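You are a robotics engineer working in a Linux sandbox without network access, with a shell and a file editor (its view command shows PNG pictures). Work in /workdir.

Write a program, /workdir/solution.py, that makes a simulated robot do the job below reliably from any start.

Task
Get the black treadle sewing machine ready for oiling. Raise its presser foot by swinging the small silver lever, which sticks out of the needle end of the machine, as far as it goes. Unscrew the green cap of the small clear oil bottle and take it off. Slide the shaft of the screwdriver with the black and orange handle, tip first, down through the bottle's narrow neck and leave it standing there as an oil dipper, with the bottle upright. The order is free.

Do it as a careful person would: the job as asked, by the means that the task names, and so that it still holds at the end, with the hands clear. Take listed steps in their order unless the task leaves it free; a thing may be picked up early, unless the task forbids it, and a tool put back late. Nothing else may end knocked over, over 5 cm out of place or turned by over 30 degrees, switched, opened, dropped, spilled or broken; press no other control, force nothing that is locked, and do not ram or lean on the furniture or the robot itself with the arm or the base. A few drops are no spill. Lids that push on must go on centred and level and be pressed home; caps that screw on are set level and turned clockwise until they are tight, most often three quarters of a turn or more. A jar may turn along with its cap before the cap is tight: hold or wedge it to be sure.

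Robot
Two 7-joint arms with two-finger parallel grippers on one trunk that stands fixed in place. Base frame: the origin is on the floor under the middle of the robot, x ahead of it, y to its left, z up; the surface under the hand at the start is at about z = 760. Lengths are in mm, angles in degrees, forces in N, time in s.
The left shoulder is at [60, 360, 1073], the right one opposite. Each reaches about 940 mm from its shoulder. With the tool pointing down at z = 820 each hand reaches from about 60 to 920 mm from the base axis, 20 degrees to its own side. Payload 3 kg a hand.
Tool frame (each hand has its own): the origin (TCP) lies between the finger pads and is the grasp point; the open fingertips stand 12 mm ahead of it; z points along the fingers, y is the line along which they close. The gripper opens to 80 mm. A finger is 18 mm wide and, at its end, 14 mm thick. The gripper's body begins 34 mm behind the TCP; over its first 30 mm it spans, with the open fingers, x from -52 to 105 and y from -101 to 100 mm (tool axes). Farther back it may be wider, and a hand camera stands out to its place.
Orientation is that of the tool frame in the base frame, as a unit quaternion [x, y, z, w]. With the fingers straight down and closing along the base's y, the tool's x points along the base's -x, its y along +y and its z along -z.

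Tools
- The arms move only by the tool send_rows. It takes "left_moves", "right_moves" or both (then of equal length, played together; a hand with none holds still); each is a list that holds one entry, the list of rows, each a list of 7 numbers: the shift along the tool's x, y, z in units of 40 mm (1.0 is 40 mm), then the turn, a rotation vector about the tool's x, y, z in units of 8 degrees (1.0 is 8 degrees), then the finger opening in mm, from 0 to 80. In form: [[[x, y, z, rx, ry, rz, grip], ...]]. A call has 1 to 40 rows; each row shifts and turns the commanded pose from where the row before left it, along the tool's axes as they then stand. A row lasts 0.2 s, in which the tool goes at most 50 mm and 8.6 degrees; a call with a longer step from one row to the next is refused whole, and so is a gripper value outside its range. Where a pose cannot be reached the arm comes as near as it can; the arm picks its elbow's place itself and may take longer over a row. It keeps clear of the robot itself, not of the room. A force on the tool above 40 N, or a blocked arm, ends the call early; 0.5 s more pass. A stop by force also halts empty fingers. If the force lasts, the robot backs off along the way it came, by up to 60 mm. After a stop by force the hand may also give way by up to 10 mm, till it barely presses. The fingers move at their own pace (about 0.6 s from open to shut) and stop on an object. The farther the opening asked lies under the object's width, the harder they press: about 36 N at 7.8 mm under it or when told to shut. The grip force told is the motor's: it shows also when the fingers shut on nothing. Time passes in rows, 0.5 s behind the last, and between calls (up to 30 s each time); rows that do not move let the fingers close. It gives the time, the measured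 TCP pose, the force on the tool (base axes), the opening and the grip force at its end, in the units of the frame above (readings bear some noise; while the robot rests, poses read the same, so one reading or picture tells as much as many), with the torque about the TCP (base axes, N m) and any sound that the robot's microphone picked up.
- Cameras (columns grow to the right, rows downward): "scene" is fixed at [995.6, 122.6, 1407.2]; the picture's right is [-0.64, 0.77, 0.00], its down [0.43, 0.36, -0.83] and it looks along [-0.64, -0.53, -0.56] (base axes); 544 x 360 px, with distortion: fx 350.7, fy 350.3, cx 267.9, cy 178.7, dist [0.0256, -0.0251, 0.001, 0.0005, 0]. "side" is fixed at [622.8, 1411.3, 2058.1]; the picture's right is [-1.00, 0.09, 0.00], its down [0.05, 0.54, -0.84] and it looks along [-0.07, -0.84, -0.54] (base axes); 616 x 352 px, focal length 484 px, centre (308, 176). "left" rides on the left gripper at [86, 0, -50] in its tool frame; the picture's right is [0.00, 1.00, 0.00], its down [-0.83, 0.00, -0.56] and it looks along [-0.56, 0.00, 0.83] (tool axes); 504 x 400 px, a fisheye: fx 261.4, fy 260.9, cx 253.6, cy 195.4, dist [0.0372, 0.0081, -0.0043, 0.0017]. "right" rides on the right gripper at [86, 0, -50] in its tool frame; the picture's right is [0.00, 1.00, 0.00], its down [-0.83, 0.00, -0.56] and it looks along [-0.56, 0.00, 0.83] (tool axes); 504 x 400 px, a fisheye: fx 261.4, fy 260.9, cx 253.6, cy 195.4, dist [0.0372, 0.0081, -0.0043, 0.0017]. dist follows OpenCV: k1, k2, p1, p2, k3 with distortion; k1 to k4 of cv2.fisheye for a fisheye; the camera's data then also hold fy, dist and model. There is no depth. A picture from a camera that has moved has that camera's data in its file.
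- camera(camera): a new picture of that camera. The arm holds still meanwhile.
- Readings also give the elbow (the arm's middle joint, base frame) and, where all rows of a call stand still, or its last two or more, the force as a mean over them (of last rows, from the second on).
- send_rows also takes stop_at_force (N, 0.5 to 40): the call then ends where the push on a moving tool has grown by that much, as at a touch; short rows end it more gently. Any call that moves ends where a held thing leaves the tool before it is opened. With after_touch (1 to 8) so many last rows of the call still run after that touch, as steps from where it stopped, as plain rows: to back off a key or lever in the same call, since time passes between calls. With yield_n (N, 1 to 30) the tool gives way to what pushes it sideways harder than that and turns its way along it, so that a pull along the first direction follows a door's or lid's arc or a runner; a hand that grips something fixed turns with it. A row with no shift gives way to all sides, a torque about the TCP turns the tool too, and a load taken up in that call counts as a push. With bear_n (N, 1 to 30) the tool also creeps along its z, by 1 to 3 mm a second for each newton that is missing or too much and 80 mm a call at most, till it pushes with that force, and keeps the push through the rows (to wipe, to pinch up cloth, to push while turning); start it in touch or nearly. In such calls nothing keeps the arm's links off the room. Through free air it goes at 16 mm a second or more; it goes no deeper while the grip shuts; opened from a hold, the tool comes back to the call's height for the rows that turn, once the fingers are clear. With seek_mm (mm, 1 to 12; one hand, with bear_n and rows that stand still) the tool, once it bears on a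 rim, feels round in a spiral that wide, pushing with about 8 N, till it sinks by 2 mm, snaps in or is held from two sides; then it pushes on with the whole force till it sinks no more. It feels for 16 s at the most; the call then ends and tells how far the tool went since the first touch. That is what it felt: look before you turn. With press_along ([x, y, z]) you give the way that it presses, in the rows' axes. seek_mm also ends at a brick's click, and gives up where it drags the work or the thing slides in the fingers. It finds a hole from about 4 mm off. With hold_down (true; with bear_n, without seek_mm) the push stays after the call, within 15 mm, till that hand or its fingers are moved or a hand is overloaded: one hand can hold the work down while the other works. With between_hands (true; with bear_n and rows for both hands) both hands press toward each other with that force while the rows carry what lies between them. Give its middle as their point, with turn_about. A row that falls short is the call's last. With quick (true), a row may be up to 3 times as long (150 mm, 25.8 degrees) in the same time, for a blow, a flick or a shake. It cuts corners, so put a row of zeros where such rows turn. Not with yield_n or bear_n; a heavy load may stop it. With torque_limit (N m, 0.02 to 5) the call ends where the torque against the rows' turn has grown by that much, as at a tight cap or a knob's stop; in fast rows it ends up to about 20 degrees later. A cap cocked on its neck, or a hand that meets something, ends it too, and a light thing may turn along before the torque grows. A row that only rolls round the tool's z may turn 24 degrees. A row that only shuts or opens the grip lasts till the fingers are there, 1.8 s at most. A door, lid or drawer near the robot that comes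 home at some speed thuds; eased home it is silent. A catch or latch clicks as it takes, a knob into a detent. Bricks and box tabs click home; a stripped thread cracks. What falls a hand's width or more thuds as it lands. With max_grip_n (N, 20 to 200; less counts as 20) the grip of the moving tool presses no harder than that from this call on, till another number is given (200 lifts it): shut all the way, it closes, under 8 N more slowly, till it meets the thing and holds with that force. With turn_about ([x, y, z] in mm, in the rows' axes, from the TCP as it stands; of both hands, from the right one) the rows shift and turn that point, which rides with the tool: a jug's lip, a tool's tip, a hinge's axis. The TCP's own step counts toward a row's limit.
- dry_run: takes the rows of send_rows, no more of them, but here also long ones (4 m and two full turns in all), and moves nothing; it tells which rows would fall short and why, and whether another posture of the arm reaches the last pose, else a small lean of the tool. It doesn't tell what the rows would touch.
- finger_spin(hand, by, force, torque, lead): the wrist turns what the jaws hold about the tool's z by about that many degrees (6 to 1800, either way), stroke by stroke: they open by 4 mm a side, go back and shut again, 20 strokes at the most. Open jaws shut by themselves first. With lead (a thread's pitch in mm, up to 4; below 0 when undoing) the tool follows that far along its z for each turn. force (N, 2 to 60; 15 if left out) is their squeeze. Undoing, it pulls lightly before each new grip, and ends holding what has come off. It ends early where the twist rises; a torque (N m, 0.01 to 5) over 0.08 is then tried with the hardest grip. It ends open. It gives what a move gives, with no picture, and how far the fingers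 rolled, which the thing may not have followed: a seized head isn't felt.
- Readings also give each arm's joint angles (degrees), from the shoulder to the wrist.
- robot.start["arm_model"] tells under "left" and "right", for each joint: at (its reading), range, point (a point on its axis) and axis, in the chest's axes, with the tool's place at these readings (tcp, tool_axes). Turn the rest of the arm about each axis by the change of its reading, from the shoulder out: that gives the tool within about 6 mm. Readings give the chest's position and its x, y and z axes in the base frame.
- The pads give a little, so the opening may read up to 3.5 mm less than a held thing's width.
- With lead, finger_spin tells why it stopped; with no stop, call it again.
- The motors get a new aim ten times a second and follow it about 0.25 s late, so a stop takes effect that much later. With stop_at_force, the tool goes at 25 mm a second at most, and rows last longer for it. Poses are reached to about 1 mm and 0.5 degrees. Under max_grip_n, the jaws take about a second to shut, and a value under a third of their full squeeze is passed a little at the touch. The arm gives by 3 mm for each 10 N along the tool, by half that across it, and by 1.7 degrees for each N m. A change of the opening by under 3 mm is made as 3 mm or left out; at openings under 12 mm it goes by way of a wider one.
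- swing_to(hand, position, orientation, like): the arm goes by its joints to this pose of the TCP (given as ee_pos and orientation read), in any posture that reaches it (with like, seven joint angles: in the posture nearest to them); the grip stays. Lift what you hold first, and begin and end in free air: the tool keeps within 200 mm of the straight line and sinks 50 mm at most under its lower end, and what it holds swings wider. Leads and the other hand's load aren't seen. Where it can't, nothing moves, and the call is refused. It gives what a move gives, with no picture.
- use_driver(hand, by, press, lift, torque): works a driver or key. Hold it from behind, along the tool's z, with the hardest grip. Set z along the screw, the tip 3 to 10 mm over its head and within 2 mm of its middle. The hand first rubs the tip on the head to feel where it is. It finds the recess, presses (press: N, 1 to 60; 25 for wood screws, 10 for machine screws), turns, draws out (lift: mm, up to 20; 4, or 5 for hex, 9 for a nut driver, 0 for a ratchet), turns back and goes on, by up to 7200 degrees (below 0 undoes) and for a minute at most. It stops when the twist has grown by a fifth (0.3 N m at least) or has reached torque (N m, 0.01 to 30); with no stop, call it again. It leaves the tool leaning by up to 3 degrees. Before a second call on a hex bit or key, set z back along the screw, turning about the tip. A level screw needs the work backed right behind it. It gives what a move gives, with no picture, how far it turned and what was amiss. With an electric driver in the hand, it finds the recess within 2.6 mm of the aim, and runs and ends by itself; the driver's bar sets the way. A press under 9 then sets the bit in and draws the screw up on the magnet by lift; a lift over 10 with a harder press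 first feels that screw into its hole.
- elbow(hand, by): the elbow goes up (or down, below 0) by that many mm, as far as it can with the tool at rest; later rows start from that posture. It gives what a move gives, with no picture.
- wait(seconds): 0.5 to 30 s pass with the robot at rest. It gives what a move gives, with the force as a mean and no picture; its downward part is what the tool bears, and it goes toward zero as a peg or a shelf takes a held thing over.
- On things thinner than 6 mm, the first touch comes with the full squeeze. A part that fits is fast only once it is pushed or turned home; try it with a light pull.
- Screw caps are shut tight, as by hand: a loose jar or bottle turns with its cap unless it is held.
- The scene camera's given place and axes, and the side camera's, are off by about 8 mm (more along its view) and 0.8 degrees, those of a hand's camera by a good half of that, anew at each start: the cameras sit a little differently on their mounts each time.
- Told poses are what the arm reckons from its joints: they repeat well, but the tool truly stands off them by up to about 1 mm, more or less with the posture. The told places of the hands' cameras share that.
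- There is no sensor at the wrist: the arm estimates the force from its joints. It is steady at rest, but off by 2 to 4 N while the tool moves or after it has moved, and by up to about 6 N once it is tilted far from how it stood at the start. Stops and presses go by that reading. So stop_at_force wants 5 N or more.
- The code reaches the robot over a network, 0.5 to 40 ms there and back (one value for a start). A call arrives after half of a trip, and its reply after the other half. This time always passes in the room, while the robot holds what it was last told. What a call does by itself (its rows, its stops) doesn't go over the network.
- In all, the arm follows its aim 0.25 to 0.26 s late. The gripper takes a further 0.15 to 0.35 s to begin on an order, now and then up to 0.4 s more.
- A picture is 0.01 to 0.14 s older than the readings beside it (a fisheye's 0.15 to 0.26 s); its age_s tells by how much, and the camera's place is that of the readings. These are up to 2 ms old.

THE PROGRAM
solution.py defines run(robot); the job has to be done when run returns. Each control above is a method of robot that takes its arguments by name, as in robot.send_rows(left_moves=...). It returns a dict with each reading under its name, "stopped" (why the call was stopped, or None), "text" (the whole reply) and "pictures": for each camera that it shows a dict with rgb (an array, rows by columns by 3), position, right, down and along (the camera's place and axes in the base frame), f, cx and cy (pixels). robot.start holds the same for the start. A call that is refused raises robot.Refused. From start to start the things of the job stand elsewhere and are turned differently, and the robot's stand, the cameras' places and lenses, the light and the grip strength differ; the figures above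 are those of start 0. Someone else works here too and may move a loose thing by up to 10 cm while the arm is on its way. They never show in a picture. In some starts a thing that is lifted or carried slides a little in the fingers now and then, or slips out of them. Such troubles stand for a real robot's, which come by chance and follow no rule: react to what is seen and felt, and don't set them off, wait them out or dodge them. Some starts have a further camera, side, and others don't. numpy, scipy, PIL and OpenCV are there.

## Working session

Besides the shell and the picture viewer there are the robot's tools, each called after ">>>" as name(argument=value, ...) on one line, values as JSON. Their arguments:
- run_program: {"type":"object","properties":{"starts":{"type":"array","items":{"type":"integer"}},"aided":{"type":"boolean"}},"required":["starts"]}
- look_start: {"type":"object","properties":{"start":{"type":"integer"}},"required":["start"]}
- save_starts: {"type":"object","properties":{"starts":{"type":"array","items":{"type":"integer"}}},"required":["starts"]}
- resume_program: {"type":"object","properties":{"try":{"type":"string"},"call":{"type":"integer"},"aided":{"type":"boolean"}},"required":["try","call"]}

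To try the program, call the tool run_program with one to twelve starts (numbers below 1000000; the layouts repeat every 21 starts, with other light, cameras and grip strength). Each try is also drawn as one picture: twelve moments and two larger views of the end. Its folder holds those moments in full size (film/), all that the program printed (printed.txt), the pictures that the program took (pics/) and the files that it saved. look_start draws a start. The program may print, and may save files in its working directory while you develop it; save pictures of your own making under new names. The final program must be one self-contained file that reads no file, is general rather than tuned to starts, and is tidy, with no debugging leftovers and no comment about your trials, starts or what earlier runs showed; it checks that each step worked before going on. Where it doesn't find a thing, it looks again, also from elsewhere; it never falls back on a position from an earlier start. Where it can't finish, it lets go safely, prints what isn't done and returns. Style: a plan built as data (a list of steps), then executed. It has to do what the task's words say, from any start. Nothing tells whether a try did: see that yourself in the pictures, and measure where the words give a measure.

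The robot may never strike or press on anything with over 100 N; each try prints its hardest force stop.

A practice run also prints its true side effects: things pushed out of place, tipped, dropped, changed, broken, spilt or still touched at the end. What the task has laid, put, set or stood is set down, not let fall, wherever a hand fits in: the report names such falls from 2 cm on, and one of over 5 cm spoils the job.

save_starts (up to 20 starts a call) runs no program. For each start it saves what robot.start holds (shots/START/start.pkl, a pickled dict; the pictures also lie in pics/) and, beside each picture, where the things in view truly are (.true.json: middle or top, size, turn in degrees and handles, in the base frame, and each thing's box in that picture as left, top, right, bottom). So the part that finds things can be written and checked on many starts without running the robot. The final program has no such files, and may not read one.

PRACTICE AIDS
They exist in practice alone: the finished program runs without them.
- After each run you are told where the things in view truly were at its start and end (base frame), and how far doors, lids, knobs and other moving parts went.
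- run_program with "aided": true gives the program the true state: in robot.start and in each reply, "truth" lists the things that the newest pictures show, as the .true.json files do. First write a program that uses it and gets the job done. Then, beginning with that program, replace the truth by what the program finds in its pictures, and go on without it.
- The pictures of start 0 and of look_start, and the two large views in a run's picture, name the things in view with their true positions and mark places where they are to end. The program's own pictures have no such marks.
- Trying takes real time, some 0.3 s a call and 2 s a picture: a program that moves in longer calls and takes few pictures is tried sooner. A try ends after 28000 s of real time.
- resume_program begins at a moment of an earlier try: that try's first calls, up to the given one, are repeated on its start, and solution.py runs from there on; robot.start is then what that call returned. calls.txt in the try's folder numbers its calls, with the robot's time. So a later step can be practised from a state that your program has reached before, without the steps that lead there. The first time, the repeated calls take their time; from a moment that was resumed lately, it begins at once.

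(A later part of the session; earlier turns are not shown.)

```bash
cd /workdir && cat src/40_camera.py src/50_find.py
```

```text
# ---------------------------------------------------------------------------------------------
# The hand cameras
# ---------------------------------------------------------------------------------------------

# Part of a pattern: points where a layer of the picture is high, and their neighbours where it is
# low. If it is unsigned, only a difference counts. A pattern is a list of such parts.
Part = namedtuple("Part", "layer high low unsigned", defaults=[False])


class Picture:
    """A fisheye picture, taken with the tool at a pose and the lens at a pose on the tool."""

    def __init__(self, data, pose, lens):
        self.focal = np.array([data["f"], data.get("fy", data["f"])])
        self.middle = np.array([data["cx"], data["cy"]])
        self.bend = [*data["dist"][::-1], 1.0]
        self.pose = pose
        self.eye = pose[0] + pose[1] @ lens[0]
        self.axes = pose[1] @ lens[1] @ turn(UP, 90)
        red, green, blue = cv2.split(cv2.GaussianBlur(np.float32(data["rgb"]), (0, 0), 0.6))
        hue = np.dstack([red - green, green - blue]) / (red[..., None] + 25)
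        # Each layer is scaled so that a step of 1 is a clear difference.
        self.layers = {"light": np.log((red + green + blue) / 3 + 8) * 2,
                       "green": np.clip((green - np.maximum(red, blue)) / np.sqrt(green + 25) * 0.9, -0.2, 1.8),
                       "gold": (np.minimum(red, green) - blue) / (red + 40) * 8,
                       "orange": np.maximum(2 - 8 * norm(hue - np.float32([0.36, 0.19])), 0)}

    def pixels(self, points):
        x, y, z = np.moveaxis((points - self.eye) @ self.axes, -1, 0)
        radius = np.hypot(x, y) + 1e-9
        angle = np.minimum(np.arctan2(radius, z), 1.5)
        scale = angle * np.polyval(self.bend, angle ** 2) / radius
        return self.middle + self.focal * np.stack([x * scale, y * scale], -1)

    def sample(self, layer, points):
        """A layer's values at a two-dimensional array of points; NaN outside the picture."""
        pixels = self.pixels(points).astype(np.float32)
        return cv2.remap(self.layers[layer], pixels, None, cv2.INTER_LINEAR, borderValue=np.nan)

    def match(self, pattern, origins, frames):
        """From -1 to 1, how clearly the picture shows a pattern in each of the given places."""
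        marks = []
        for layer, *sides, unsigned in pattern:
            high, low = (self.sample(layer, carried(side, origins, frames)) for side in sides)
            steps = np.nan_to_num(np.tanh(high - low))
            marks.append((np.abs(steps) if unsigned else steps).mean(1))
        return np.mean(marks, axis=0)

    def match_round(self, pattern, origins, directions):
        """The same for a round thing; the pattern's z is its axis and its x faces the camera."""
        across = unit(np.cross(directions, self.eye - origins))
        directions = np.broadcast_to(directions, across.shape)
        return self.match(pattern, origins,
                          np.stack([np.cross(across, directions), across, directions], -1))


def lattice(steps, counts):
    return np.array(list(product(*(range(-n, n + 1) for n in counts)))) * steps


def rated(score, candidates):
    return np.concatenate([score(candidates[k:k + 2000]) for k in range(0, len(candidates), 2000)])


def search(score, centre, steps, counts, levels=5):
    """The parameters that score best, on a lattice round the centre and then on ever finer ones."""
    best = np.array(centre, float)
    for level in range(levels):
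        grid = best + lattice(np.divide(steps, 2 ** level), np.minimum(counts, 1) if level else counts)
        scores = rated(score, grid)
        best = grid[scores.argmax()]
    return best, scores.max()


def edges(layer, lines, spacing, reach):
    """Part of a pattern: lines, each given as its two ends and the way to its high side."""
    high, low = [], []
    for first, last, way in np.array(lines, float):
        points = np.linspace(first, last, int(norm(last - first) / spacing) + 1)
        high.append(points + unit(way) * reach)
        low.append(points - unit(way) * reach)
    return Part(layer, np.concatenate(high), np.concatenate(low))


# The edges of a finger's dark pad and of its white link, with y counted from the gripping face.
PAD_EDGES = [((9, 9.3, -3), (9, 9.3, 10), Y), ((9, 1, 11.2), (9, 8, 11.2), UP),
             ((-9, 1, -3.3), (-9, 8, -3.3), -UP), ((6, 9.3, -3.8), (-7, 9.3, -3.4), -UP)]
LINK_EDGES = [((9, 10, 11.2), (9, 13, 11.2), UP), ((9, 14.2, -3), (9, 14.2, 10), Y),
              ((9, 16.3, -5.1), (9, 26, -19.4), (0, 3, 2)), ((9, 26.6, -21), (9, 26.6, -28), Y)]


def find_lens(pictures, opening):
    """How the lens truly sits on the tool, from the edges of the fingers, or None."""
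    parts = [edges("light", PAD_EDGES[:1], 1.5, 0.45), edges("light", PAD_EDGES[1:], 1.5, 0.45),
             edges("light", LINK_EDGES, 1.5, 0.45)._replace(unsigned=True)]
    pattern = [Part(layer, *((side + Y * opening / 2) * [1, finger, 1] for side in sides), unsigned)
               for layer, *sides, unsigned in parts for finger in (1, -1)]

    def lenses(errors):
        """Errors: three shifts along the lens's axes, and its roll."""
        return LENS[0] + errors[:, :3] @ LENS[1].T, LENS[1] @ about_z(np.radians(errors[:, 3]))

    def score(errors):
        places, frames = lenses(errors)
        marks = []
        for picture in pictures:
            seen = picture.pose[1] @ LENS[1] @ frames.transpose(0, 2, 1)
            marks.append(picture.match(pattern, picture.eye - np.einsum("nij,nj->ni", seen, places), seen))
        return np.mean(marks, axis=0)

    error = search(score, np.zeros(4), (0.7, 0.7, 1.6, 0), (14, 14, 14, 0), 1)[0]
    error, mark = search(score, error, (0.4, 0.4, 0.8, 0.25), (3, 3, 4, 4))
    return tuple(part[0] for part in lenses(error[None])) if mark > 0.3 else None


# ---------------------------------------------------------------------------------------------
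# The things of the job, and how they are found
# ---------------------------------------------------------------------------------------------

# The machine's frame: its origin on the floor under the bed, its yaw.
Machine = namedtuple("Machine", "origin yaw")
# The screwdriver: where the shaft leaves the handle, and the direction of the tip.
Driver = namedtuple("Driver", "collar direction")

BED_LEVEL = 762.5
BED_FRONT, BED_BACK, BED_WHEEL_END, BED_NEEDLE_END = -93.5, 82.0, -193.0, 182.5
BED_ROWS = (-79.5, 68.9)                    # two rows of gold diamonds run along the bed
BED_DIAMONDS = np.linspace(-176.8, 165.2, 30)
NEEDLE_PLATE, NEEDLE_PLATE_RADIUS = np.array([-4.3, 119.4, BED_LEVEL]), 30.2

BOTTLE_RADIUS, MOUTH_RADIUS, OIL_LEVEL, NECK_LEVEL = 25.0, 10.0, 815.0, 910.0
BOTTLE_WALLS = [((25, 8), (25, 96)), ((24, 101), (13.5, 131))]    # radius and height of their ends
CAP_RADIUS, CAP_HEIGHT, CAP_ON_NECK = 17.0, 13.5, 901.0

SHAFT = 102.0
DRIVER_LEVEL, DRIVER_SLOPE = 771.0, 0.07    # of its axis at the collar, when it lies on the table
# Rings round the screwdriver's axis: how far from the collar, radius, and rounding of their edge.
BUTT_END, COLLAR_END = (-94.5, 16.0, 11.0), (-6.0, 13.0, 6.0)
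BUTT_SEAM, COLLAR_SEAM = (-90.5, 15.0, 0.0), (-25.3, 11.5, 0.0)
ORANGE_RINGS = [(-21, 11.9, 0), (-14, 12.4, 0)]
BLACK_RINGS = [(-80, 15.6, 0), (-68, 15.6, 0), (-56, 15.6, 0), (-44, 14.9, 0), (-34, 13.2, 0)]
TIP_RINGS = [(along, 2.8, 0) for along in (90, 93, 96)]

CIRCLE = heading(np.arange(5, 360, 10.0))


def in_base(machine, points):
    return machine.origin + np.asarray(points, float) @ turn(UP, machine.yaw).T


def table_lattice(machine, step, level):
    x, y = (np.arange(low - 30, high, step) for low, high in TABLE_TOP)
    return in_base(machine, list(product(x, y, [level])))


def bed_outline(reach):
    front, back, wheel, needle, z = BED_FRONT, BED_BACK, BED_WHEEL_END, BED_NEEDLE_END, BED_LEVEL
    return [edges("light", [((front, wheel + 20, z), (front, -50, z), -X),
                            ((front, 50, z), (front, needle - 20, z), -X)], 22, reach),
            edges("light", [((front + 20, needle, z), (back - 30, needle, z), Y),
                            ((front + 20, wheel, z), (back - 90, wheel, z), -Y)], 14, reach)]


def bed_pattern():
    diamonds = np.array(list(product(BED_ROWS, BED_DIAMONDS[14:], [BED_LEVEL]))
                        + list(product(BED_ROWS[:1], BED_DIAMONDS[:12], [BED_LEVEL])))
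    twice = np.tile(diamonds, (2, 1))
    sides = np.repeat([[1.0], [-1.0]], len(diamonds), axis=0)
    plate = Part("light", *(NEEDLE_PLATE + CIRCLE * (NEEDLE_PLATE_RADIUS + way) for way in (-3, 3)))
    return [Part("gold", twice, twice + sides * X * 7),
            Part("light", twice, twice + sides * Y * 5.9), plate, plate, *bed_outline(4)]


def machine_score(pictures, pattern):
    def score(places):
        origins, frames = places * [1, 1, 0], about_z(np.radians(places[:, 2]))
        return sum(picture.match(pattern, origins, frames) for picture in pictures)
    return score


def find_machine(pictures, guess=None):
    """The machine, by its black bed with the gold diamonds, or None. A guess asks for a near view."""
    if guess is None:
        places = lattice((20, 20, 8), (25, 45, 10)) + [750, 0, 0]
        marks = rated(machine_score(pictures, bed_outline(16)), places)
        seeds = []
        for place in places[np.argsort(-marks)[:300]]:
            if all(np.abs(place - seed).max() > 30 for seed in seeds):
                seeds.append(place)
        for reach in (9, 5):
            outline = machine_score(pictures, bed_outline(reach))
            seeds = [search(outline, seed, np.multiply((0.8, 0.8, 0.3), reach), (3, 3, 3), 2)[0]
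                     for seed in seeds[:6]]
    else:
        seeds = [[*guess.origin[:2], guess.yaw]]
    pattern = bed_pattern()
    score = machine_score(pictures, pattern)
    place = max((search(score, seed, (3, 2.5, 0.8), (6, 8, 4)) for seed in seeds),
                key=lambda fit: fit[1])[0]
    rows_seen = max(machine_score([picture], pattern[:1])(place[None])[0] for picture in pictures)
    clear = rows_seen > (0.12 if guess is None else 0.25)
    return Machine(at_height(place, 0), place[2]) if clear else None


def drum_outline(radius, height, reach):
    """Points inside and outside the outline of an upright cylinder that is seen from above."""
    upward = -np.sign(CIRCLE[:, :1]) * UP
    return [CIRCLE * (radius + way) + upward * (height / 2 + way) + UP * height / 2
            for way in (-reach, reach)]


def find_upright(pictures, pattern, places, least):
    """The best of the places for the foot of a round upright thing, made exact, or None."""
    def score(reach, pictures=pictures):
        return lambda feet: sum(picture.match_round(pattern(reach), feet, UP) for picture in pictures)

    if not len(places):
        return None
    foot = places[rated(score(5), places).argmax()]
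    foot = search(score(1.5), foot, (1.5, 1.5, 0), (5, 5, 0))[0]
    return foot if max(score(3, [picture])(foot[None])[0] for picture in pictures) > least else None


def find_cap(pictures, machine, level=CAP_ON_NECK):
    """The middle of the green cap's lower rim, if it is at that level, or None."""
    def pattern(reach):
        return [Part("green", *drum_outline(CAP_RADIUS, CAP_HEIGHT, reach))]

    places = table_lattice(machine, 7, level)
    green = [picture.sample("green", places[None] + UP * 8)[0] > 0.4 for picture in pictures]
    return find_upright(pictures, pattern, places[np.any(green, 0)], 0.6)


def find_open_bottle(pictures, places):
    """The foot of the clear bottle, by its dull oil and its outline, near one of the places."""
    def pattern(reach):
        oil = drum_outline(BOTTLE_RADIUS - 1.5, OIL_LEVEL - TABLE, reach)[::-1]
        walls = [((0, side * r0, z0), (0, side * r1, z1), Y)
                 for side in (1, -1) for (r0, z0), (r1, z1) in BOTTLE_WALLS]
        return [Part("light", *oil), Part("gold", *oil),
                edges("light", walls, 6, reach)._replace(unsigned=True)]

    return find_upright(pictures, pattern, places, 0.25)


def find_neck(picture, foot):
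    """The mouth of the bottle near where it should be, seen from above as a dark disc; or None."""
    def score(reach):
        pattern = [Part("light", CIRCLE * (MOUTH_RADIUS + reach), CIRCLE * (MOUTH_RADIUS - reach))]
        return lambda places: picture.match(pattern, places, np.tile(np.eye(3), (len(places), 1, 1)))

    place, mark = search(score(2), at_height(foot, NECK_LEVEL), (1.5, 1.5, 0), (12, 12, 0), 2)
    return search(score(0.6), place, (0.5, 0.5, 0), (4, 4, 0), 3)[0] if mark > 0.6 else None


def driver_pattern(picture, driver, reach):
    """The screwdriver as seen from there: orange outline, seams, black outline, shaft and tip."""
    eye = picture.eye - driver.collar
    eye = X * norm(np.cross(eye, driver.direction)) + UP * (eye @ driver.direction)

    def edge(rings, angles, seam=0):
        """Points on the rings, and the way outward; an angle of 90 is toward the tip."""
        along, radius, rounding, angle = np.array([(*ring, a) for ring in rings for a in angles]).T
        view = eye - np.outer(along, UP)
        ahead, (cos, sin, _) = unit(np.cross(view, Y)), heading(angle).T
        outward = np.outer(cos, Y) + ahead * sin[:, None]
        normal = unit(outward + view * (radius / norm(view) ** 2)[:, None])
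        radial = np.column_stack([sin, cos, 0 * sin]) if seam else unit(normal * [1, 1, 0])
        points = (np.outer(along, UP) + radial * (radius - rounding)[:, None]
                  + normal * rounding[:, None])
        return np.array([points, ahead * seam if seam else outward])

    def part(layer, inside, *edges, unsigned=False):
        points, outward = np.concatenate(edges, 1)
        step = outward * reach * inside
        return Part(layer, points - step, points + step, unsigned)

    return [part("orange", 1, edge([BUTT_END], range(180, 361, 30)), edge(ORANGE_RINGS, (0, 180)),
                 edge([COLLAR_END], range(0, 181, 30))),
            part("orange", 1, edge([BUTT_SEAM], (35, 55, 125, 145), 1),
                 edge([COLLAR_SEAM], (40, 65, 90, 115, 140), -1)),
            part("light", -1, edge(BLACK_RINGS, (0, 180)), edge(TIP_RINGS, (0, 180)),
                 edge([(SHAFT - 2, 2, 2)], (90,)))]


def fit_driver(pictures, drivers, seed, rounds, cost=0.0):
    """The screwdriver that fits the pictures best, and its mark in the picture that fits best.

    `drivers` turns parameters into screwdrivers, and `cost` is that of their distance from zero.
    Each round has a reach, the steps of the parameters and their counts.
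    """
    def single(place):
        return Driver(*(part[0] for part in drivers(np.array([place], float))))

    def marks(places, reach):
        return np.array([picture.match_round(driver_pattern(picture, single(seed), reach),
                                             *drivers(places)) for picture in pictures])

    for reach, steps, counts in rounds:
        seed = search(lambda places: marks(places, reach).sum(0) - cost * norm(places),
                      seed, steps, counts, 3)[0]
    return single(seed), marks(seed[None], 3).max()


def find_lying_driver(pictures, machine):
    """The screwdriver lying on the table, found from the orange collar of its handle; or None."""
    def drivers(places):
        directions = unit(heading(places[:, 2]) - UP * DRIVER_SLOPE)
        return Driver(places * [1, 1, 0] + UP * DRIVER_LEVEL + directions * 13, directions)

    spots = table_lattice(machine, 7, DRIVER_LEVEL)
    spots = spots[np.any([picture.sample("orange", spots[None])[0] > 1 for picture in pictures], 0)]
    if not len(spots):
        return None
    seeds = []
    for yaw in range(0, 360, 6):
        places, near = spots * [1, 1, 0] + UP * yaw, Driver(spots.mean(0), heading(yaw))
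        marks = sum(picture.match_round(driver_pattern(picture, near, 6), *drivers(places))
                    for picture in pictures)
        seeds.append((marks.max(), *places[marks.argmax()]))
    rounds = [(4, (3, 3, 2), (3, 3, 3)), (2, (1, 1, 0.7), (3, 3, 3))]
    driver, mark = max((fit_driver(pictures, drivers, max(seeds[k:k + 10])[1:], rounds)
                        for k in range(0, 60, 10)), key=lambda fit: fit[1])
    return driver if mark > 0.52 else None


def held_driver(grip, pose):
    return Driver(pose[0] + pose[1] @ grip.collar, pose[1] @ grip.direction)


def grip_of(driver, pose):
    return Driver((driver.collar - pose[0]) @ pose[1], driver.direction @ pose[1])


def centred(grip):
    """A grip once the fingers have closed, which brings the screwdriver into their middle."""
    return Driver(grip.collar * [1, 0, 1], unit(grip.direction * [1, 0, 1]))


def shows_grip(picture, grip):
    """Whether a hand's own camera shows the handle about as far along its axis as expected."""
    guess = held_driver(grip, picture.pose)

    def drivers(slides):
        return Driver(guess.collar + slides * guess.direction, guess.direction + 0 * slides)

    seen, _ = fit_driver([picture], drivers, [0.0], [(4, [2], [30])], 0.002)
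    return norm(seen.collar - guess.collar) < 15


def slide_between(before, after, grip):
    """By how much the ends of the handle's orange parts differ in two pictures of its holder."""
    along, across = np.arange(-140, 30, 0.5)[:, None, None], np.arange(-8, 9, 2)[:, None]
    points = grip.collar + along * grip.direction + across * Y
    first, second = ((picture.sample("orange", picture.pose[0] + points @ picture.pose[1].T) > 0.7
                      ).sum(1) > 2 for picture in (before, after))
    return 0.5 * np.count_nonzero(first != second)


def find_held_driver(picture, guess, across):
    """The screwdriver between fingers that close along `across`, seen from the side; or None."""
    sideways = np.cross(across, guess.direction)

    def drivers(slides):
        """Slides: of the handle along its axis, and of its two ends across that."""
        collars = guess.collar + slides[:, :1] * guess.direction + slides[:, 1:2] * sideways
        tilts = slides[:, 1:2] - slides[:, 2:]
        return Driver(collars, unit(guess.direction * 100 + tilts * sideways))

    rounds = [(4, [2.5] * 3, (9, 8, 8)), (2, [1] * 3, (3, 3, 4)), (1.2, [0.5] * 3, (2, 3, 3))]
    driver, mark = fit_driver([picture], drivers, np.zeros(3), rounds, 0.002)
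    return driver if mark > 0.35 else None


def find_dipper(pictures, foot):
    """The screwdriver, if it stands in the bottle with its handle on the neck; else None."""
    def drivers(places):
        """Places: of the collar from the middle of the neck, and of the tip from under that."""
        leans = np.column_stack([places[:, 3:], np.full(len(places), -SHAFT)])
        return Driver(at_height(foot, NECK_LEVEL) + places[:, :3], unit(leans))

    rounds = [(3, (4, 4, 3, 8, 8), (2, 2, 1, 3, 3))]
    driver, mark = fit_driver(pictures, drivers, np.zeros(5), rounds)
    return driver if mark > 0.48 else None
```

```bash
cd /workdir && cat src/60_robot.py src/80_run.py
```

```text
# ---------------------------------------------------------------------------------------------
# Driving the robot
# ---------------------------------------------------------------------------------------------

EMPTY_WIDTH = 15.0      # everything that the hands take is wider than this
FULL_GRIP = 200


class Arm(Kinematics):
    """One arm of the robot: what it reads, what it was last told and what it holds."""

    def __init__(self, name, robot, readings):
        super().__init__(name, robot.start)
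        self.robot, self.readings = robot, readings
        self.partner = None
        self.lens = None
        self.target, self.opening = self.pose, OPEN
        self.rest, self.resting = self.posture, True
        self.holds, self.load = None, NO_LOAD
        self.way_in = None              # opening and poses by which it went in between things

    @property
    def pose(self):
        return (np.array(self.readings[self.name + "_ee_pos"], float),
                Rotation.from_quat(self.readings[self.name + "_orientation"]).as_matrix())

    @property
    def posture(self):
        return np.array(self.readings[self.name + "_joint angles"], float)

    @property
    def width(self):
        return self.readings[self.name + "_width"]

    def body(self, postures):
        """Centres and radii of the balls of the arm, its hand and its load, in some postures."""
        centres, p, r = self.balls(np.atleast_2d(postures))
        hand = np.vstack([HAND_BALLS, finger_balls(self.width), self.load])
        return (np.concatenate([centres, carried(hand, p, r)], 1).reshape(-1, 3),
                np.tile(np.concatenate([ARM_BALLS[:, 4], hand[:, 3]]), len(p)))

    def call(self, control, **arguments):
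        """Uses a control and tells what stopped it, if anything did."""
        reply = getattr(self.robot, control)(**arguments)
        self.readings.update(reply)
        stopped = reply.get("stopped")
        if stopped:
            self.target = self.pose
        self.check_load(stopped and "left the tool" in stopped)
        self.partner.check_load()
        return stopped

    def check_load(self, gone=False):
        if self.holds and (gone or self.width < EMPTY_WIDTH):
            thing, self.holds, self.load = self.holds, None, NO_LOAD
            if self.way_in is None and self.target[0][2] < TABLE + 100:
                self.way_in = self.opening, [self.shifted(UP * 50), self.target]
            raise Setback(f"the {thing} slipped out of the {self.name} hand")

    def send(self, rows, end, **guards):
        """Sends rows that lead to the pose `end`."""
        self.target = end
        return self.call("send_rows", **{self.name + "_moves": [rows]}, **guards)

    def move(self, way, mm=25.0, degrees=7.0, **guards):
        """Goes straight from pose to pose in rows this long; tells what stopped it, if anything."""
        p, r = (part[0] for part in subdivide([[self.target, *way]], mm, degrees))
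        rows = np.column_stack([np.einsum("nji,nj->ni", r[:-1], np.diff(p, axis=0)) / 40,
                                twist(r[:-1], r[1:]) / 8, np.full(len(p) - 1, self.opening)])
        for first in range(0, len(rows), 40):
            last = min(first + 40, len(rows))
            stopped = self.send(rows[first:last].tolist(), (p[last], r[last]), **guards)
            if stopped:
                return stopped
        return None

    def glide(self, way, **pace):
        """A move through free air, which has to arrive."""
        for _ in range(2):
            stopped = self.move(way, **pace)
            if stopped:
                raise Setback(f"the {self.name} arm was stopped: {stopped}")
            p, r = self.pose
            if norm(p - way[-1][0]) < 3 and norm(twist(r, way[-1][1])) < 1.5:
                return
            way = way[-1:]
        raise Setback(f"the {self.name} arm fell short of its aim")

    def shifted(self, shift):
        return self.target[0] + shift, self.target[1]

    def jaws(self, opening, force=FULL_GRIP):
        """Sets the opening; whatever was held is let go."""
        self.holds, self.load = None, NO_LOAD
        if opening != self.opening:
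            self.opening = opening
            self.send([[0.0] * 6 + [float(opening)]] * 2, self.target, max_grip_n=force)

    def roll(self, angle, opening, force):
        """Sets the opening and then turns about the tool's z."""
        self.opening, count = opening, int(np.ceil(abs(angle) / 20))
        steps = [0.0] + [angle / count / 8] * count
        return self.send([[0.0] * 5 + [step, float(opening)] for step in steps],
                         (self.target[0], self.target[1] @ turn(UP, angle)), max_grip_n=force)

    def back_out(self):
        """Opens the fingers and takes the hand back along the way by which it went in."""
        if self.way_in is not None:
            opening, poses = self.way_in
            self.jaws(opening)
            self.way_in = None
            nearest = np.argmin([norm(pose[0] - self.pose[0]) for pose in poses])
            self.move(poses[:max(nearest, 1)][::-1], mm=14)

    def swing(self, posture):
        """Goes by the joints to a posture; tells whether the robot agreed to."""
        (p,), (r,) = self.tool(posture[None])
        try:
            stopped = self.call("swing_to", hand=self.name, like=posture.tolist(), position=p.tolist(),
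                                orientation=Rotation.from_matrix(r).as_quat().tolist())
        except self.robot.Refused:
            return False
        if stopped:
            raise Setback(f"the {self.name} arm was stopped: {stopped}")
        self.target = p, r
        return True

    def shot(self):
        """The data of a new picture, once the arm has stood for longer than a picture's age."""
        self.call("wait", seconds=0.5)
        self.call("camera", camera=self.name)
        return self.readings["pictures"][self.name], self.pose

    def picture(self):
        return Picture(*self.shot(), self.lens)


# A way that an arm can go: its poses, the postures along it, its merit, which of the offered ways
# it is, and the poses that lead straight to its start (if none, the arm swings there).
Choice = namedtuple("Choice", "arm way postures merit key lead", defaults=[None])
GOOD = 40           # the merit of a way with room to spare


def best_merit(choices):
    return max([choice.merit for choice in choices], default=-200)


class Job:
    """The two arms, and what is known of the work place and of the work."""

    def __init__(self, robot):
        readings = dict(robot.start)
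        self.arms = left, right = [Arm(name, robot, readings) for name in ("left", "right")]
        left.partner, right.partner = right, left
        self.rng = np.random.default_rng(0)
        self.machine = None
        self.bottle = None              # the middle of its foot
        self.bottle_home = None         # where it belongs, while it stands elsewhere
        self.neck_sure = False          # the open neck was seen there, and nothing has cast doubt
        self.doubted = None             # the last place of the bottle on which doubt was cast
        self.cap = None                 # where it lies on the table
        self.driver = None              # where it lies on the table
        self.driver_home = None         # where it lay last
        self.grip = None                # the screwdriver in the frame of the tool that holds it
        self.grip_picture = None        # that grip, as the holding hand saw it
        self.lever_down = self.uncapped = self.dipped = False

    def holder_of(self, thing):
        return next((arm for arm in self.arms if arm.holds == thing), None)

    def hands_free(self):
        return self.machine is not None and not any(arm.holds for arm in self.arms)

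    def supposing(self, **places):
        """The job as it would be with things in other places."""
        job = copy(self)
        vars(job).update(places)
        return job

    def solids(self):
        solids = [solid._replace(centre=in_base(self.machine, solid.centre), yaw=self.machine.yaw)
                  for solid in KEEP_OUT] + ROBOT_STAND
        if self.bottle is not None:
            solids += [column("bottle", self.bottle, BOTTLE_RADIUS + 1, TABLE, 870),
                       column("neck", self.bottle, CAP_RADIUS + 1, 870, 916)]
        if self.cap is not None:
            solids.append(column("cap", self.cap, CAP_RADIUS + 3, TABLE, TABLE + 15))
        if self.driver is not None:
            collar, direction = self.driver
            solids += [Solid("driver", collar + direction * along, np.array([half, 0]), radius,
                             TABLE, high, bearing(direction))
                       for along, half, radius, high in ((-51, 35, 18, 793), (51, 51, 4, 778))]
        elif self.driver_home is not None and not self.holder_of("screwdriver"):
            solids.append(column("dipper", self.bottle, 28, NECK_LEVEL, NECK_LEVEL + 110))
        return solids

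    def space(self, arm, opening=None, load=None, touch=(), without=(), other=None):
        """An idle other arm counts as being at rest, since it goes there before this one moves."""
        partner = arm.partner
        if other is None:
            other = partner.posture if partner.holds or partner.resting else partner.rest
        solids = [solid for solid in self.solids() if solid.name not in without] + trunk(partner)
        return Space(arm, solids, partner.body(other), arm.width if opening is None else opening,
                     arm.load if load is None else load, touch)

    def choices(self, arm, ways, costs=None, start=None, gap=NEAR_GAP, leeway=LEEWAY, **space):
        """The best posture for each of the ways that the arm can follow, the best way first."""
        best = {}
        for index, postures, merit in self.space(arm, **space).options(
                ways, arm.posture, costs, start, gap, leeway):
            best.setdefault(index, Choice(arm, ways[index], postures, merit, index))
        return list(best.values())

    def onward(self, arm, start, ways, costs=None, **space):
        """Choices that the tool can get to from a posture in straight lines: up, over and down."""
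        (p,), (r,) = arm.tool(start[None])
        leads = [[(at_height(p, first[2]) if first[2] > p[2] else at_height(first, p[2]), rotation),
                  (first, rotation)] for (first, rotation), *_ in ways]
        joined = [[(p, r), *lead, *way[1:]] for lead, way in zip(leads, ways)]
        return [choice._replace(way=ways[choice.key], lead=leads[choice.key], postures=(
            choice.postures[nearest_posture(choice, ways[choice.key][0]):]))
            for choice in self.choices(arm, joined, costs, start, **space)]

    def swing_to(self, arm, posture, **space):
        """Takes the arm to a posture by a free route; tells whether there was one."""
        arm.back_out()
        route = self.space(arm, **space).route(arm.posture, posture, self.rng)
        if route is None:
            return False
        arm.resting = False
        return all(arm.swing(step) for first, last in zip(route, route[1:])
                   for step in np.linspace(first, last, int(np.abs(last - first).max() / 50) + 2)[1:])

    def send_to_rest(self, arm):
        """Takes the arm to its rest; if the other one is idle and in the way, that goes first."""
        partner = arm.partner
        if not arm.resting and not self.swing_to(arm, arm.rest, other=partner.posture):
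            if (partner.holds or partner.resting
                    or not self.swing_to(partner, partner.rest, other=arm.posture)):
                raise Setback(f"the {arm.name} arm has no free way to its rest")
            partner.resting = True
            self.send_to_rest(arm)
        arm.resting = True

    def travel(self, choices, purpose):
        """Takes an arm to the start of the best choice that can be got to, and returns that one."""
        for choice in sorted(choices, key=lambda choice: -choice.merit)[:6]:
            if not choice.arm.partner.holds:
                self.send_to_rest(choice.arm.partner)
            if choice.lead:
                choice.arm.glide(choice.lead)
            if choice.lead or self.swing_to(choice.arm, choice.postures[0]):
                return choice
        raise Setback(f"no arm has a free way to {purpose}")

    def check_way(self, arm, way, **space):
        """Makes sure that the arm can go this way from the posture that it truly has."""
        free = self.space(arm, other=arm.partner.posture, **space)
        if not free.options([[arm.target, *way]], start=arm.posture, gap=-4, leeway=4):
            raise Setback(f"the {arm.name} arm's way is not free")

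    def views(self, arm, sights, distances, dips, unlike=(), other=None):
        """Choices of poses from which the arm's camera has a clear view of the sights.

        The nearer ones are better, and those that look along none of the directions `unlike`.
        """
        sights = np.reshape(sights, (-1, 3))
        middle = sights.mean(0)
        blinds = [solid for solid in self.solids()
                  if solid_gaps([solid], sights[None], np.full(len(sights), 12.0)).min() > 0]
        space = self.space(arm, other=None if other is None else other[0])
        ways, costs = [], []
        for azimuth, dip, distance in product(range(-140, 141, 20), dips, distances):
            along = aim(self.machine.yaw + azimuth, dip)[:, 2]
            eye = middle - along * distance
            lines = np.linspace(sights + unit(eye - sights) * 30, eye, 14).reshape(1, -1, 3)
            width = np.full(lines.shape[1], 3.0)
            if min(solid_gaps(blinds, lines, width).min(), space.other_gap(lines, width)[0]) < 0:
                continue
            likeness = max([abs(along @ direction) for direction in unlike], default=0)
            for roll in range(0, 360, 60):
                r = aim(self.machine.yaw + azimuth, dip, roll) @ LENS[1].T
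                ways.append([(eye - r @ LENS[0], r)])
                costs.append(50 * (distance / distances[0] - 1) + 90 * likeness ** 4)
        return self.choices(arm, ways, costs, gap=FREE_GAP, other=other) if ways else []

    def look(self, sights, distances=(280, 350, 450), dips=(45, 65), unlike=()):
        """A picture of the sights by a free hand."""
        choices = [choice._replace(merit=choice.merit - 10 * arm.resting)
                   for arm in self.arms if not arm.holds
                   for choice in self.views(arm, sights, distances, dips, unlike)]
        return self.travel(choices, "a good view").arm.picture()

    def seek(self, name, find, pictures=(), near=None):
        """What `find` finds in the pictures at hand, or else in new ones from changing sides."""
        found, directions = find(pictures) if pictures else None, []
        spots = list(in_base(self.machine, [(-170, y, 800) for y in (260, 40, 400, 150)]))
        for spot in spots if near is None else [near, near, *spots]:
            if found is not None:
                break
            with suppress(Setback):
                picture = self.look(spot, unlike=directions[-2:])
                found = find([picture])
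                directions.append(picture.axes[:, 2])
        if found is None:
            raise Setback(f"the {name} is not to be seen")
        return found


def nearest_posture(choice, pose):
    """Which of the postures along a choice is the one at this pose."""
    p, r = choice.arm.tool(choice.postures)
    return int(np.argmin(norm(p - pose[0]) + norm(twist(r, pose[1]))))


# ---------------------------------------------------------------------------------------------
# The plan and its execution
# ---------------------------------------------------------------------------------------------

# The first step that is due is taken: it is ready and not done, and there are tries left for it and
# for the step that it prepares. One that has just failed twice lets the next one go first.
Step = namedtuple("Step", "name action tries done ready prepares", defaults=[None])

PLAN = [
    Step("find the sewing machine", survey, 2,
         done=lambda job: job.machine is not None,
         ready=lambda job: True),
    Step("find the bottle", find_bottle, 2,
         done=lambda job: job.bottle is not None,
         ready=lambda job: job.machine is not None),
    Step("find the screwdriver", find_driver, 6,
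         done=lambda job: job.driver or job.holder_of("screwdriver") or job.dipped,
         ready=lambda job: job.machine is not None),
    Step("raise the presser foot", swing_lever, 4,
         done=lambda job: job.lever_down,
         ready=lambda job: job.hands_free()),
    Step("hold the bottle", hold_bottle, 8,
         done=lambda job: job.holder_of("bottle") or job.uncapped,
         ready=lambda job: job.bottle is not None, prepares="unscrew the cap"),
    Step("unscrew the cap", unscrew_cap, 5,
         done=lambda job: job.uncapped,
         ready=lambda job: job.holder_of("bottle")),
    Step("lay the cap down", lay_cap_down, 4,
         done=lambda job: not job.holder_of("cap"),
         ready=lambda job: True),
    Step("see where the cap is", find_fallen_cap, 3,
         done=lambda job: job.cap is not None or not job.uncapped,
         ready=lambda job: not job.holder_of("cap")),
    Step("let go of the bottle", release_bottle, 8,
         done=lambda job: not job.holder_of("bottle"),
         ready=lambda job: True),
    Step("look into the neck", look_into_neck, 12,
         done=lambda job: job.neck_sure or job.dipped,
         ready=lambda job: job.uncapped and job.hands_free()),
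    Step("leave the bottle in its place", return_bottle, 12,
         done=lambda job: job.bottle_home is None,
         ready=lambda job: job.hands_free() and (job.neck_sure or not job.uncapped)),
    Step("pick up the screwdriver", pick_driver, 10,
         done=lambda job: job.holder_of("screwdriver") or job.dipped,
         ready=lambda job: job.neck_sure and job.driver,
         prepares="stand the screwdriver in the bottle"),
    Step("stand the screwdriver in the bottle", dip_driver, 10,
         done=lambda job: job.dipped,
         ready=lambda job: job.neck_sure and job.holder_of("screwdriver")),
    Step("put the screwdriver down again", lay_driver, 10,
         done=lambda job: not job.holder_of("screwdriver"),
         ready=lambda job: True),
    Step("clear the hands", clear_hands, 4,
         done=lambda job: all(arm.resting for arm in job.arms),
         ready=lambda job: True),
]


def run(robot):
    job = Job(robot)
    tries, failed = {step.name: step.tries for step in PLAN}, []
    while due := [step for step in PLAN if step.ready(job) and not step.done(job)
                  and tries[step.name] and tries[step.prepares or step.name]]:
        step = min(due, key=lambda step: failed[-2:] == [step, step])
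        tries[step.name] -= 1
        try:
            step.action(job)
            failed.clear()
        except (Setback, robot.Refused) as setback:
            print(f"{step.name}: {setback}")
            failed.append(step)
    undone = [step.name for step in PLAN if not step.done(job)]
    print("Not done: " + "; ".join(undone) if undone else "The machine is ready for oiling.")
```

```bash
cd /workdir && sed -n 1,330p src/70_steps.py
```

```text
# ---------------------------------------------------------------------------------------------
# The steps: the machine
# ---------------------------------------------------------------------------------------------

LEVER_PIVOT = np.array([25.0, 160.0, 874.0])    # in the machine's frame, level with the push
LEVER_PADDLE = np.array([-63.0, 0.0, 19.0])     # from there to the top of the paddle, when it is up
LEVER_SWING = 50.0
FINGER_END = np.array([9.0, 7.0])               # half the sides of a fingertip


def rest_posture(job, arm):
    """A posture at the arm's own side, well away from the work."""
    work = in_base(job.machine, (-150, 150, 900))
    ways = [[(np.array([x, y * np.sign(arm.shoulder[1]), z]), aim(azimuth, 90))] for x, y, z, azimuth
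            in product((100, 220, 340), (380, 520, 660), (1120, 1220), (135, 180, 225))]
    costs = [-min(norm(way[0][0] - work), 560) / 4 for way in ways]
    choices = job.choices(arm, ways, costs, gap=40)
    return choices[0].postures[0] if choices else arm.posture


def survey(job):
    """Calibrates the hand cameras and finds the machine; the hands turn to look again."""
    shots = {arm: [] for arm in job.arms}
    for angle in (0, 35, -70, 35):
        for arm in job.arms:
            if angle:
                arm.glide([(arm.target[0], arm.target[1] @ turn(UP, angle))])
            shots[arm].append(arm.shot())
            arm.lens = find_lens([Picture(*shot, LENS) for shot in shots[arm]], arm.width)
        if any(arm.lens is None for arm in job.arms):
            continue
        pictures = [Picture(*shot, arm.lens) for arm in job.arms for shot in shots[arm]]
        job.machine = find_machine(pictures)
        if job.machine is not None:
            for arm in job.arms:
                arm.rest, arm.resting = rest_posture(job, arm), False
            job.bottle = locate_bottle(job, pictures)
            job.driver = find_lying_driver(pictures, job.machine)
            return
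    raise Setback("the sewing machine is not to be seen")


def lever_pose(machine, rotation, finger, angle):
    """The pose at which the leading corner of an open finger touches the paddle at this angle."""
    swing = turn(UP, machine.yaw) @ turn(-Y, angle)
    corner = np.append(FINGER_END * np.tanh(-5 * swing[:, 2] @ rotation[:, :2]), FINGERTIP)
    corner[1] += finger * (OPEN / 2 + FINGER_END[1])
    return in_base(machine, LEVER_PIVOT) + swing @ LEVER_PADDLE - rotation @ corner, rotation


def lever_way(machine, rotation, finger):
    push = [lever_pose(machine, rotation, finger, angle)
            for angle in (-12, 5, 24, 42, LEVER_SWING, LEVER_SWING + 11)]
    return [(push[0][0] - rotation[:, 2] * 35, rotation), *push]


def lever_choices(job):
    ways = [lever_way(job.machine, aim(job.machine.yaw + azimuth, pitch, roll), finger)
            for azimuth, pitch, roll, finger
            in product(range(-90, 11, 10), range(10, 51, 10), range(0, 360, 15), (1, -1))]
    return [choice for arm in job.arms
            for choice in job.choices(arm, ways, gap=2, opening=OPEN, touch=["lever"])]


def swing_lever(job):
    """Pushes the lever down along its arc until its stop is felt."""
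    bed_end = in_base(job.machine, [(-80, 165, 770), (-80, 60, 770), (20, 175, 770)])
    directions = []
    for _ in range(3):
        picture = job.look(bed_end, (250, 320, 420), (40, 55), directions)
        directions.append(picture.axes[:, 2])
        machine = find_machine([picture], job.machine)
        if machine is not None:
            job.machine = machine
            break
    else:
        raise Setback("the machine's bed is not to be seen from near")
    choices = lever_choices(job)
    if not choices:
        make_room(job, lever_choices)
    choice = job.travel(choices or lever_choices(job), "the lever")
    arm, (above, *push) = choice.arm, choice.way[1:]
    arm.jaws(OPEN)
    job.check_way(arm, [above, *push], touch=["lever"])
    arm.way_in = OPEN, choice.way
    arm.glide([above], mm=12)
    stopped = arm.move(push[:3], mm=5) or arm.move(push[3:], mm=1.5, stop_at_force=12)
    job.lever_down = bool(stopped) and norm(arm.pose[0] - push[3][0]) < 11
    arm.back_out()
    if not job.lever_down:
        raise Setback("the lever's stop was not felt where it should be")


# ---------------------------------------------------------------------------------------------
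# The steps: the bottle and its cap
# ---------------------------------------------------------------------------------------------

HOLD_LEVEL, CAP_GRIP_LEVEL = 820.0, 911.0
GENTLE_GRIP = 30
THREAD_TURN, STROKES = 360.0, (120.0, 90.0, 60.0)
CAP_OPENING = 50.0
CAP_BALLS = np.array([[0, 0, 3, 18.0]])
BOTTLE = ["bottle", "neck"]
IN_PLACE = 35.0         # how far from its place the bottle may be left


def on_free_table(job, places, radius, without=()):
    """Which of the places on the table have this much room around them."""
    solids = [solid._replace(low=TABLE) for solid in job.solids()
              if solid.name not in ["table", "wall", "laundry", "dipper", *without]]
    room = solid_gaps(solids, places[None] + UP * 3, np.full(len(places), radius))[0].min(1)
    local = ((places - job.machine.origin) @ turn(UP, job.machine.yaw))[:, :2]
    low, high = np.transpose(TABLE_TOP)
    return (room > 0) & (local > low + radius).all(1) & (local < high - radius).all(1)


def locate_bottle(job, pictures):
    """The foot of the bottle: by the cap while that is on, else by its body; or None."""
    if not job.uncapped:
        cap = find_cap(pictures, job.machine)
        return None if cap is None else at_height(cap, TABLE)
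    places = table_lattice(job.machine, 6, TABLE)
    places = places[norm(places - job.bottle) < 130]
    return find_open_bottle(pictures, places[on_free_table(job, places, 15, BOTTLE)])


def find_bottle(job, pictures=()):
    near = None if job.bottle is None else job.bottle + UP * 90
    job.bottle = job.seek("bottle", lambda pictures: locate_bottle(job, pictures), pictures, near)


def bottle_in_doubt(job, picture):
    """Whether the picture fails to show the bottle in its place; a place is doubted only once."""
    foot = (find_open_bottle([picture], job.bottle[None]) if job.uncapped
            else locate_bottle(job, [picture]))
    return ((foot is None or norm(foot - job.bottle) > 10)
            and (job.doubted is None or norm(job.doubted - job.bottle) > 6))


def check_bottle(job, picture):
    if bottle_in_doubt(job, picture):
        job.doubted, job.neck_sure = job.bottle, False
        find_bottle(job, [picture])
        raise Setback("the bottle did not seem to be where it was")


def hold_way(foot, rotation):
    grip = at_height(foot, HOLD_LEVEL + 25 * rotation[2, 2] + 2)
    back = -unit(at_height(rotation[:, 2], 0))
    return [(grip + back * away + UP * up, rotation) for away, up in ((105, 60), (70, 25), (0, 0))]


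def hold_choices(job):
    ways = [hold_way(job.bottle, aim(job.machine.yaw + azimuth, pitch))
            for azimuth, pitch in product(range(-110, 111, 10), (3, 8))]
    return [choice for arm in job.arms
            for choice in job.choices(arm, ways, opening=OPEN, without=BOTTLE)]


def spin_way(foot, azimuth, stroke):
    """Down to the cap, round by a stroke, and up."""
    grip, first, last = at_height(foot, CAP_GRIP_LEVEL), aim(azimuth, 90), aim(azimuth + stroke, 90)
    return [(grip + UP * 80, first), (grip, first), (grip, last), (grip + UP * 40, last)]


def spin_choices(job, arm, holder_posture, **limits):
    spins = list(product(range(0, 360, 15), STROKES))
    ways = [spin_way(job.bottle, job.machine.yaw + azimuth, stroke) for azimuth, stroke in spins]
    costs = [(STROKES[0] - stroke) / 10 for _, stroke in spins]
    return job.choices(arm, ways, costs, opening=CAP_OPENING, without=BOTTLE, other=holder_posture,
                       **limits)


def partnered_holds(job):
    """The ways to hold the bottle that leave the other hand a way to turn the cap."""
    holds = []
    for hold in hold_choices(job):
        for spin in spin_choices(job, hold.arm.partner, hold.postures[-1])[:1]:
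            merits = hold.merit, spin.merit
            holds.append(hold._replace(merit=min(merits) + sum(merits) / 4))
    return holds


def grasp_bottle(job, choices):
    """Takes the bottle by its body, after a last look at it; returns the arm."""
    choice = job.travel(choices, "the bottle")
    arm, (standoff, rotation), expected = choice.arm, choice.way[0], job.bottle
    arm.jaws(OPEN)
    if job.uncapped:
        check_bottle(job, arm.picture())
    else:
        find_bottle(job, [arm.picture()])
    if norm(job.bottle - expected) > 15 or norm(arm.pose[0] - standoff) > 5:
        raise Setback("the bottle is not where it was")
    way = hold_way(job.bottle, rotation)
    job.check_way(arm, way, without=BOTTLE)
    arm.way_in = OPEN, way
    arm.glide(way[:2])
    check_bottle(job, arm.picture())
    if not arm.move(way[2:], mm=5, stop_at_force=9):
        arm.jaws(0, GENTLE_GRIP)
        if abs(arm.width - 2 * BOTTLE_RADIUS) < 5:
            arm.holds, job.doubted = "bottle", None
            return arm
    raise Setback("the bottle did not come between the fingers")


def carry_way(foot, goal, rotation):
    """From the grip on the bottle just above the table to the goal, and away from there."""
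    start, end = hold_way(foot, rotation), hold_way(goal, rotation)
    return [start[2], (start[2][0] + UP * 12, rotation), (end[2][0] + UP * 12, rotation), *end[::-1]]


def carrying_holds(job, holds, goal):
    """Those ways to hold the bottle from which it can be carried to the goal."""
    kept = []
    for hold in holds:
        p, r = hold.way[-1]
        load = np.array([[*(at_height(job.bottle, z) - p) @ r, 27] for z in (790, 830, 885)])
        carries = job.choices(hold.arm, [carry_way(job.bottle, goal, r)], start=hold.postures[-1],
                              opening=OPEN, load=load, without=BOTTLE, touch=["table"])
        kept += [hold._replace(merit=min(hold.merit, carry.merit)) for carry in carries]
    return kept


def carry_bottle(job, holds, goal):
    """Sets the bottle down at the goal, or as far on the way there as the hand gets with it."""
    arm = grasp_bottle(job, holds)
    rotation = arm.target[1]
    _, *over, down = carry_way(job.bottle, goal, rotation)[:4]
    if job.bottle_home is None:
        job.bottle_home = job.bottle
    try:
        arm.move(over, mm=10)
        arm.move([(at_height(arm.target[0], down[0][2]), rotation)], mm=3)
    finally:
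        job.bottle, job.neck_sure = at_height(arm.pose[0], TABLE), False
        arm.way_in = OPEN, hold_way(job.bottle, rotation)
        arm.back_out()
        if norm(job.bottle - job.bottle_home) < IN_PLACE:
            job.bottle_home = None
    if norm(job.bottle - goal) > 10:
        raise Setback("the bottle did not get to its goal")


def make_room(job, choices_of, least=GOOD):
    """Stands the bottle at the nearest place where there are good choices for the work at hand."""
    places = table_lattice(job.machine, 35, TABLE)
    places = places[on_free_table(job, places, 40, BOTTLE) & (norm(places - job.bottle) > 25)]
    holds = hold_choices(job)
    for place in places[np.argsort(norm(places - job.bottle))][:40]:
        carrying = carrying_holds(job, holds, place)
        if carrying and best_merit(choices_of(job.supposing(bottle=place))) > least:
            return carry_bottle(job, carrying, place)
    raise Setback("there is no better place for the bottle")


def hold_bottle(job):
    """Holds the bottle so that the other hand can get at the cap."""
    if job.driver and not hold_choices(job):
        shift_driver(job, hold_choices)
    holds = partnered_holds(job)
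    if not holds:
        make_room(job, partnered_holds)
    grasp_bottle(job, holds or partnered_holds(job))


def unscrew_cap(job):
    """Turns the cap stroke by stroke, and lifts it once it has come off its thread."""
    holder = job.holder_of("bottle")
    choice = job.travel(spin_choices(job, holder.partner, holder.posture, **EASED), "the cap")
    arm, stroke = choice.arm, norm(twist(choice.way[1][1], choice.way[2][1]))
    arm.jaws(CAP_OPENING)
    foot = locate_bottle(job, [arm.picture()])
    if foot is not None and norm(foot - job.bottle) < 12:
        job.bottle = foot
    above, grip, *_ = way = [(at_height(job.bottle, p[2]), r) for p, r in choice.way]
    job.check_way(arm, way, without=BOTTLE)
    arm.way_in = CAP_OPENING, [above, grip]
    arm.glide([above, (grip[0] + UP * 22, grip[1])])
    if arm.move([grip], mm=4, stop_at_force=9):
        raise Setback("the fingers met something beside the cap")
    for turned in np.arange(stroke, 3 * THREAD_TURN, stroke):
        if arm.roll(-stroke, 0, GENTLE_GRIP) or abs(arm.width - 2 * CAP_RADIUS) > 6:
            job.uncapped = arm.width < 2 * CAP_RADIUS - 6
            raise Setback("the cap is not between the fingers")
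        if turned > THREAD_TURN - 1 and lift_cap(arm):
            job.uncapped, arm.holds, arm.load, arm.way_in = True, "cap", CAP_BALLS, None
            arm.glide(way[3:])
            return
        arm.roll(stroke, CAP_OPENING, GENTLE_GRIP)
    raise Setback("the cap did not come off")


def lift_cap(arm):
    """Pulls lightly; a cap that does not come along is let go again."""
    seat = arm.target
    if not arm.move([arm.shifted(UP * 14)], mm=2, stop_at_force=9) and arm.width > EMPTY_WIDTH:
        return True
    arm.jaws(CAP_OPENING)
    arm.glide([seat])
    return False


def lay_cap_down(job):
    """Lays the cap on the table, away from the bottle, its place and the screwdriver."""
    arm = job.holder_of("cap")
    home = job.bottle if job.bottle_home is None else job.bottle_home
    needed = [Solid("", (home + job.bottle) / 2, np.array([norm(home - job.bottle) / 2, 0]),
                    BOTTLE_RADIUS, TABLE, 800, bearing(home - job.bottle))]
    needed += [solid for solid in job.solids() if solid.name == "driver"]
    places = table_lattice(job.machine, 30, TABLE)
    places = places[on_free_table(job, places, 45)]
    room = solid_gaps(needed, places[None] + UP * 3, np.zeros(len(places)))[0].min(1)
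    ways, costs = [], []
    for k, angle in product(np.flatnonzero(room > 45), range(-150, 181, 30)):
        ways.append([(places[k] + UP * up, turn(UP, angle) @ arm.target[1]) for up in (90, 22, 12)])
        costs.append(norm(places[k] - job.bottle) / 12 + abs(angle) / 12 - min(room[k], 110) / 3)
    space = dict(opening=CAP_OPENING, touch=["table"])
    way = job.travel(job.onward(arm, arm.posture, ways, costs, **space)
                     or job.choices(arm, ways, costs, **space), "a place for the cap").way
    arm.glide(way[1:2])
    arm.move([arm.shifted(-UP * 14)], mm=1.5, stop_at_force=7)
    job.cap, arm.way_in = at_height(way[2][0], TABLE), (CAP_OPENING, way[::2])
    arm.back_out()


def find_fallen_cap(job):
    """Finds a cap that has slipped out of the hand: back on the neck, or on the table."""
    picture = job.look(job.bottle + UP * 90)
```

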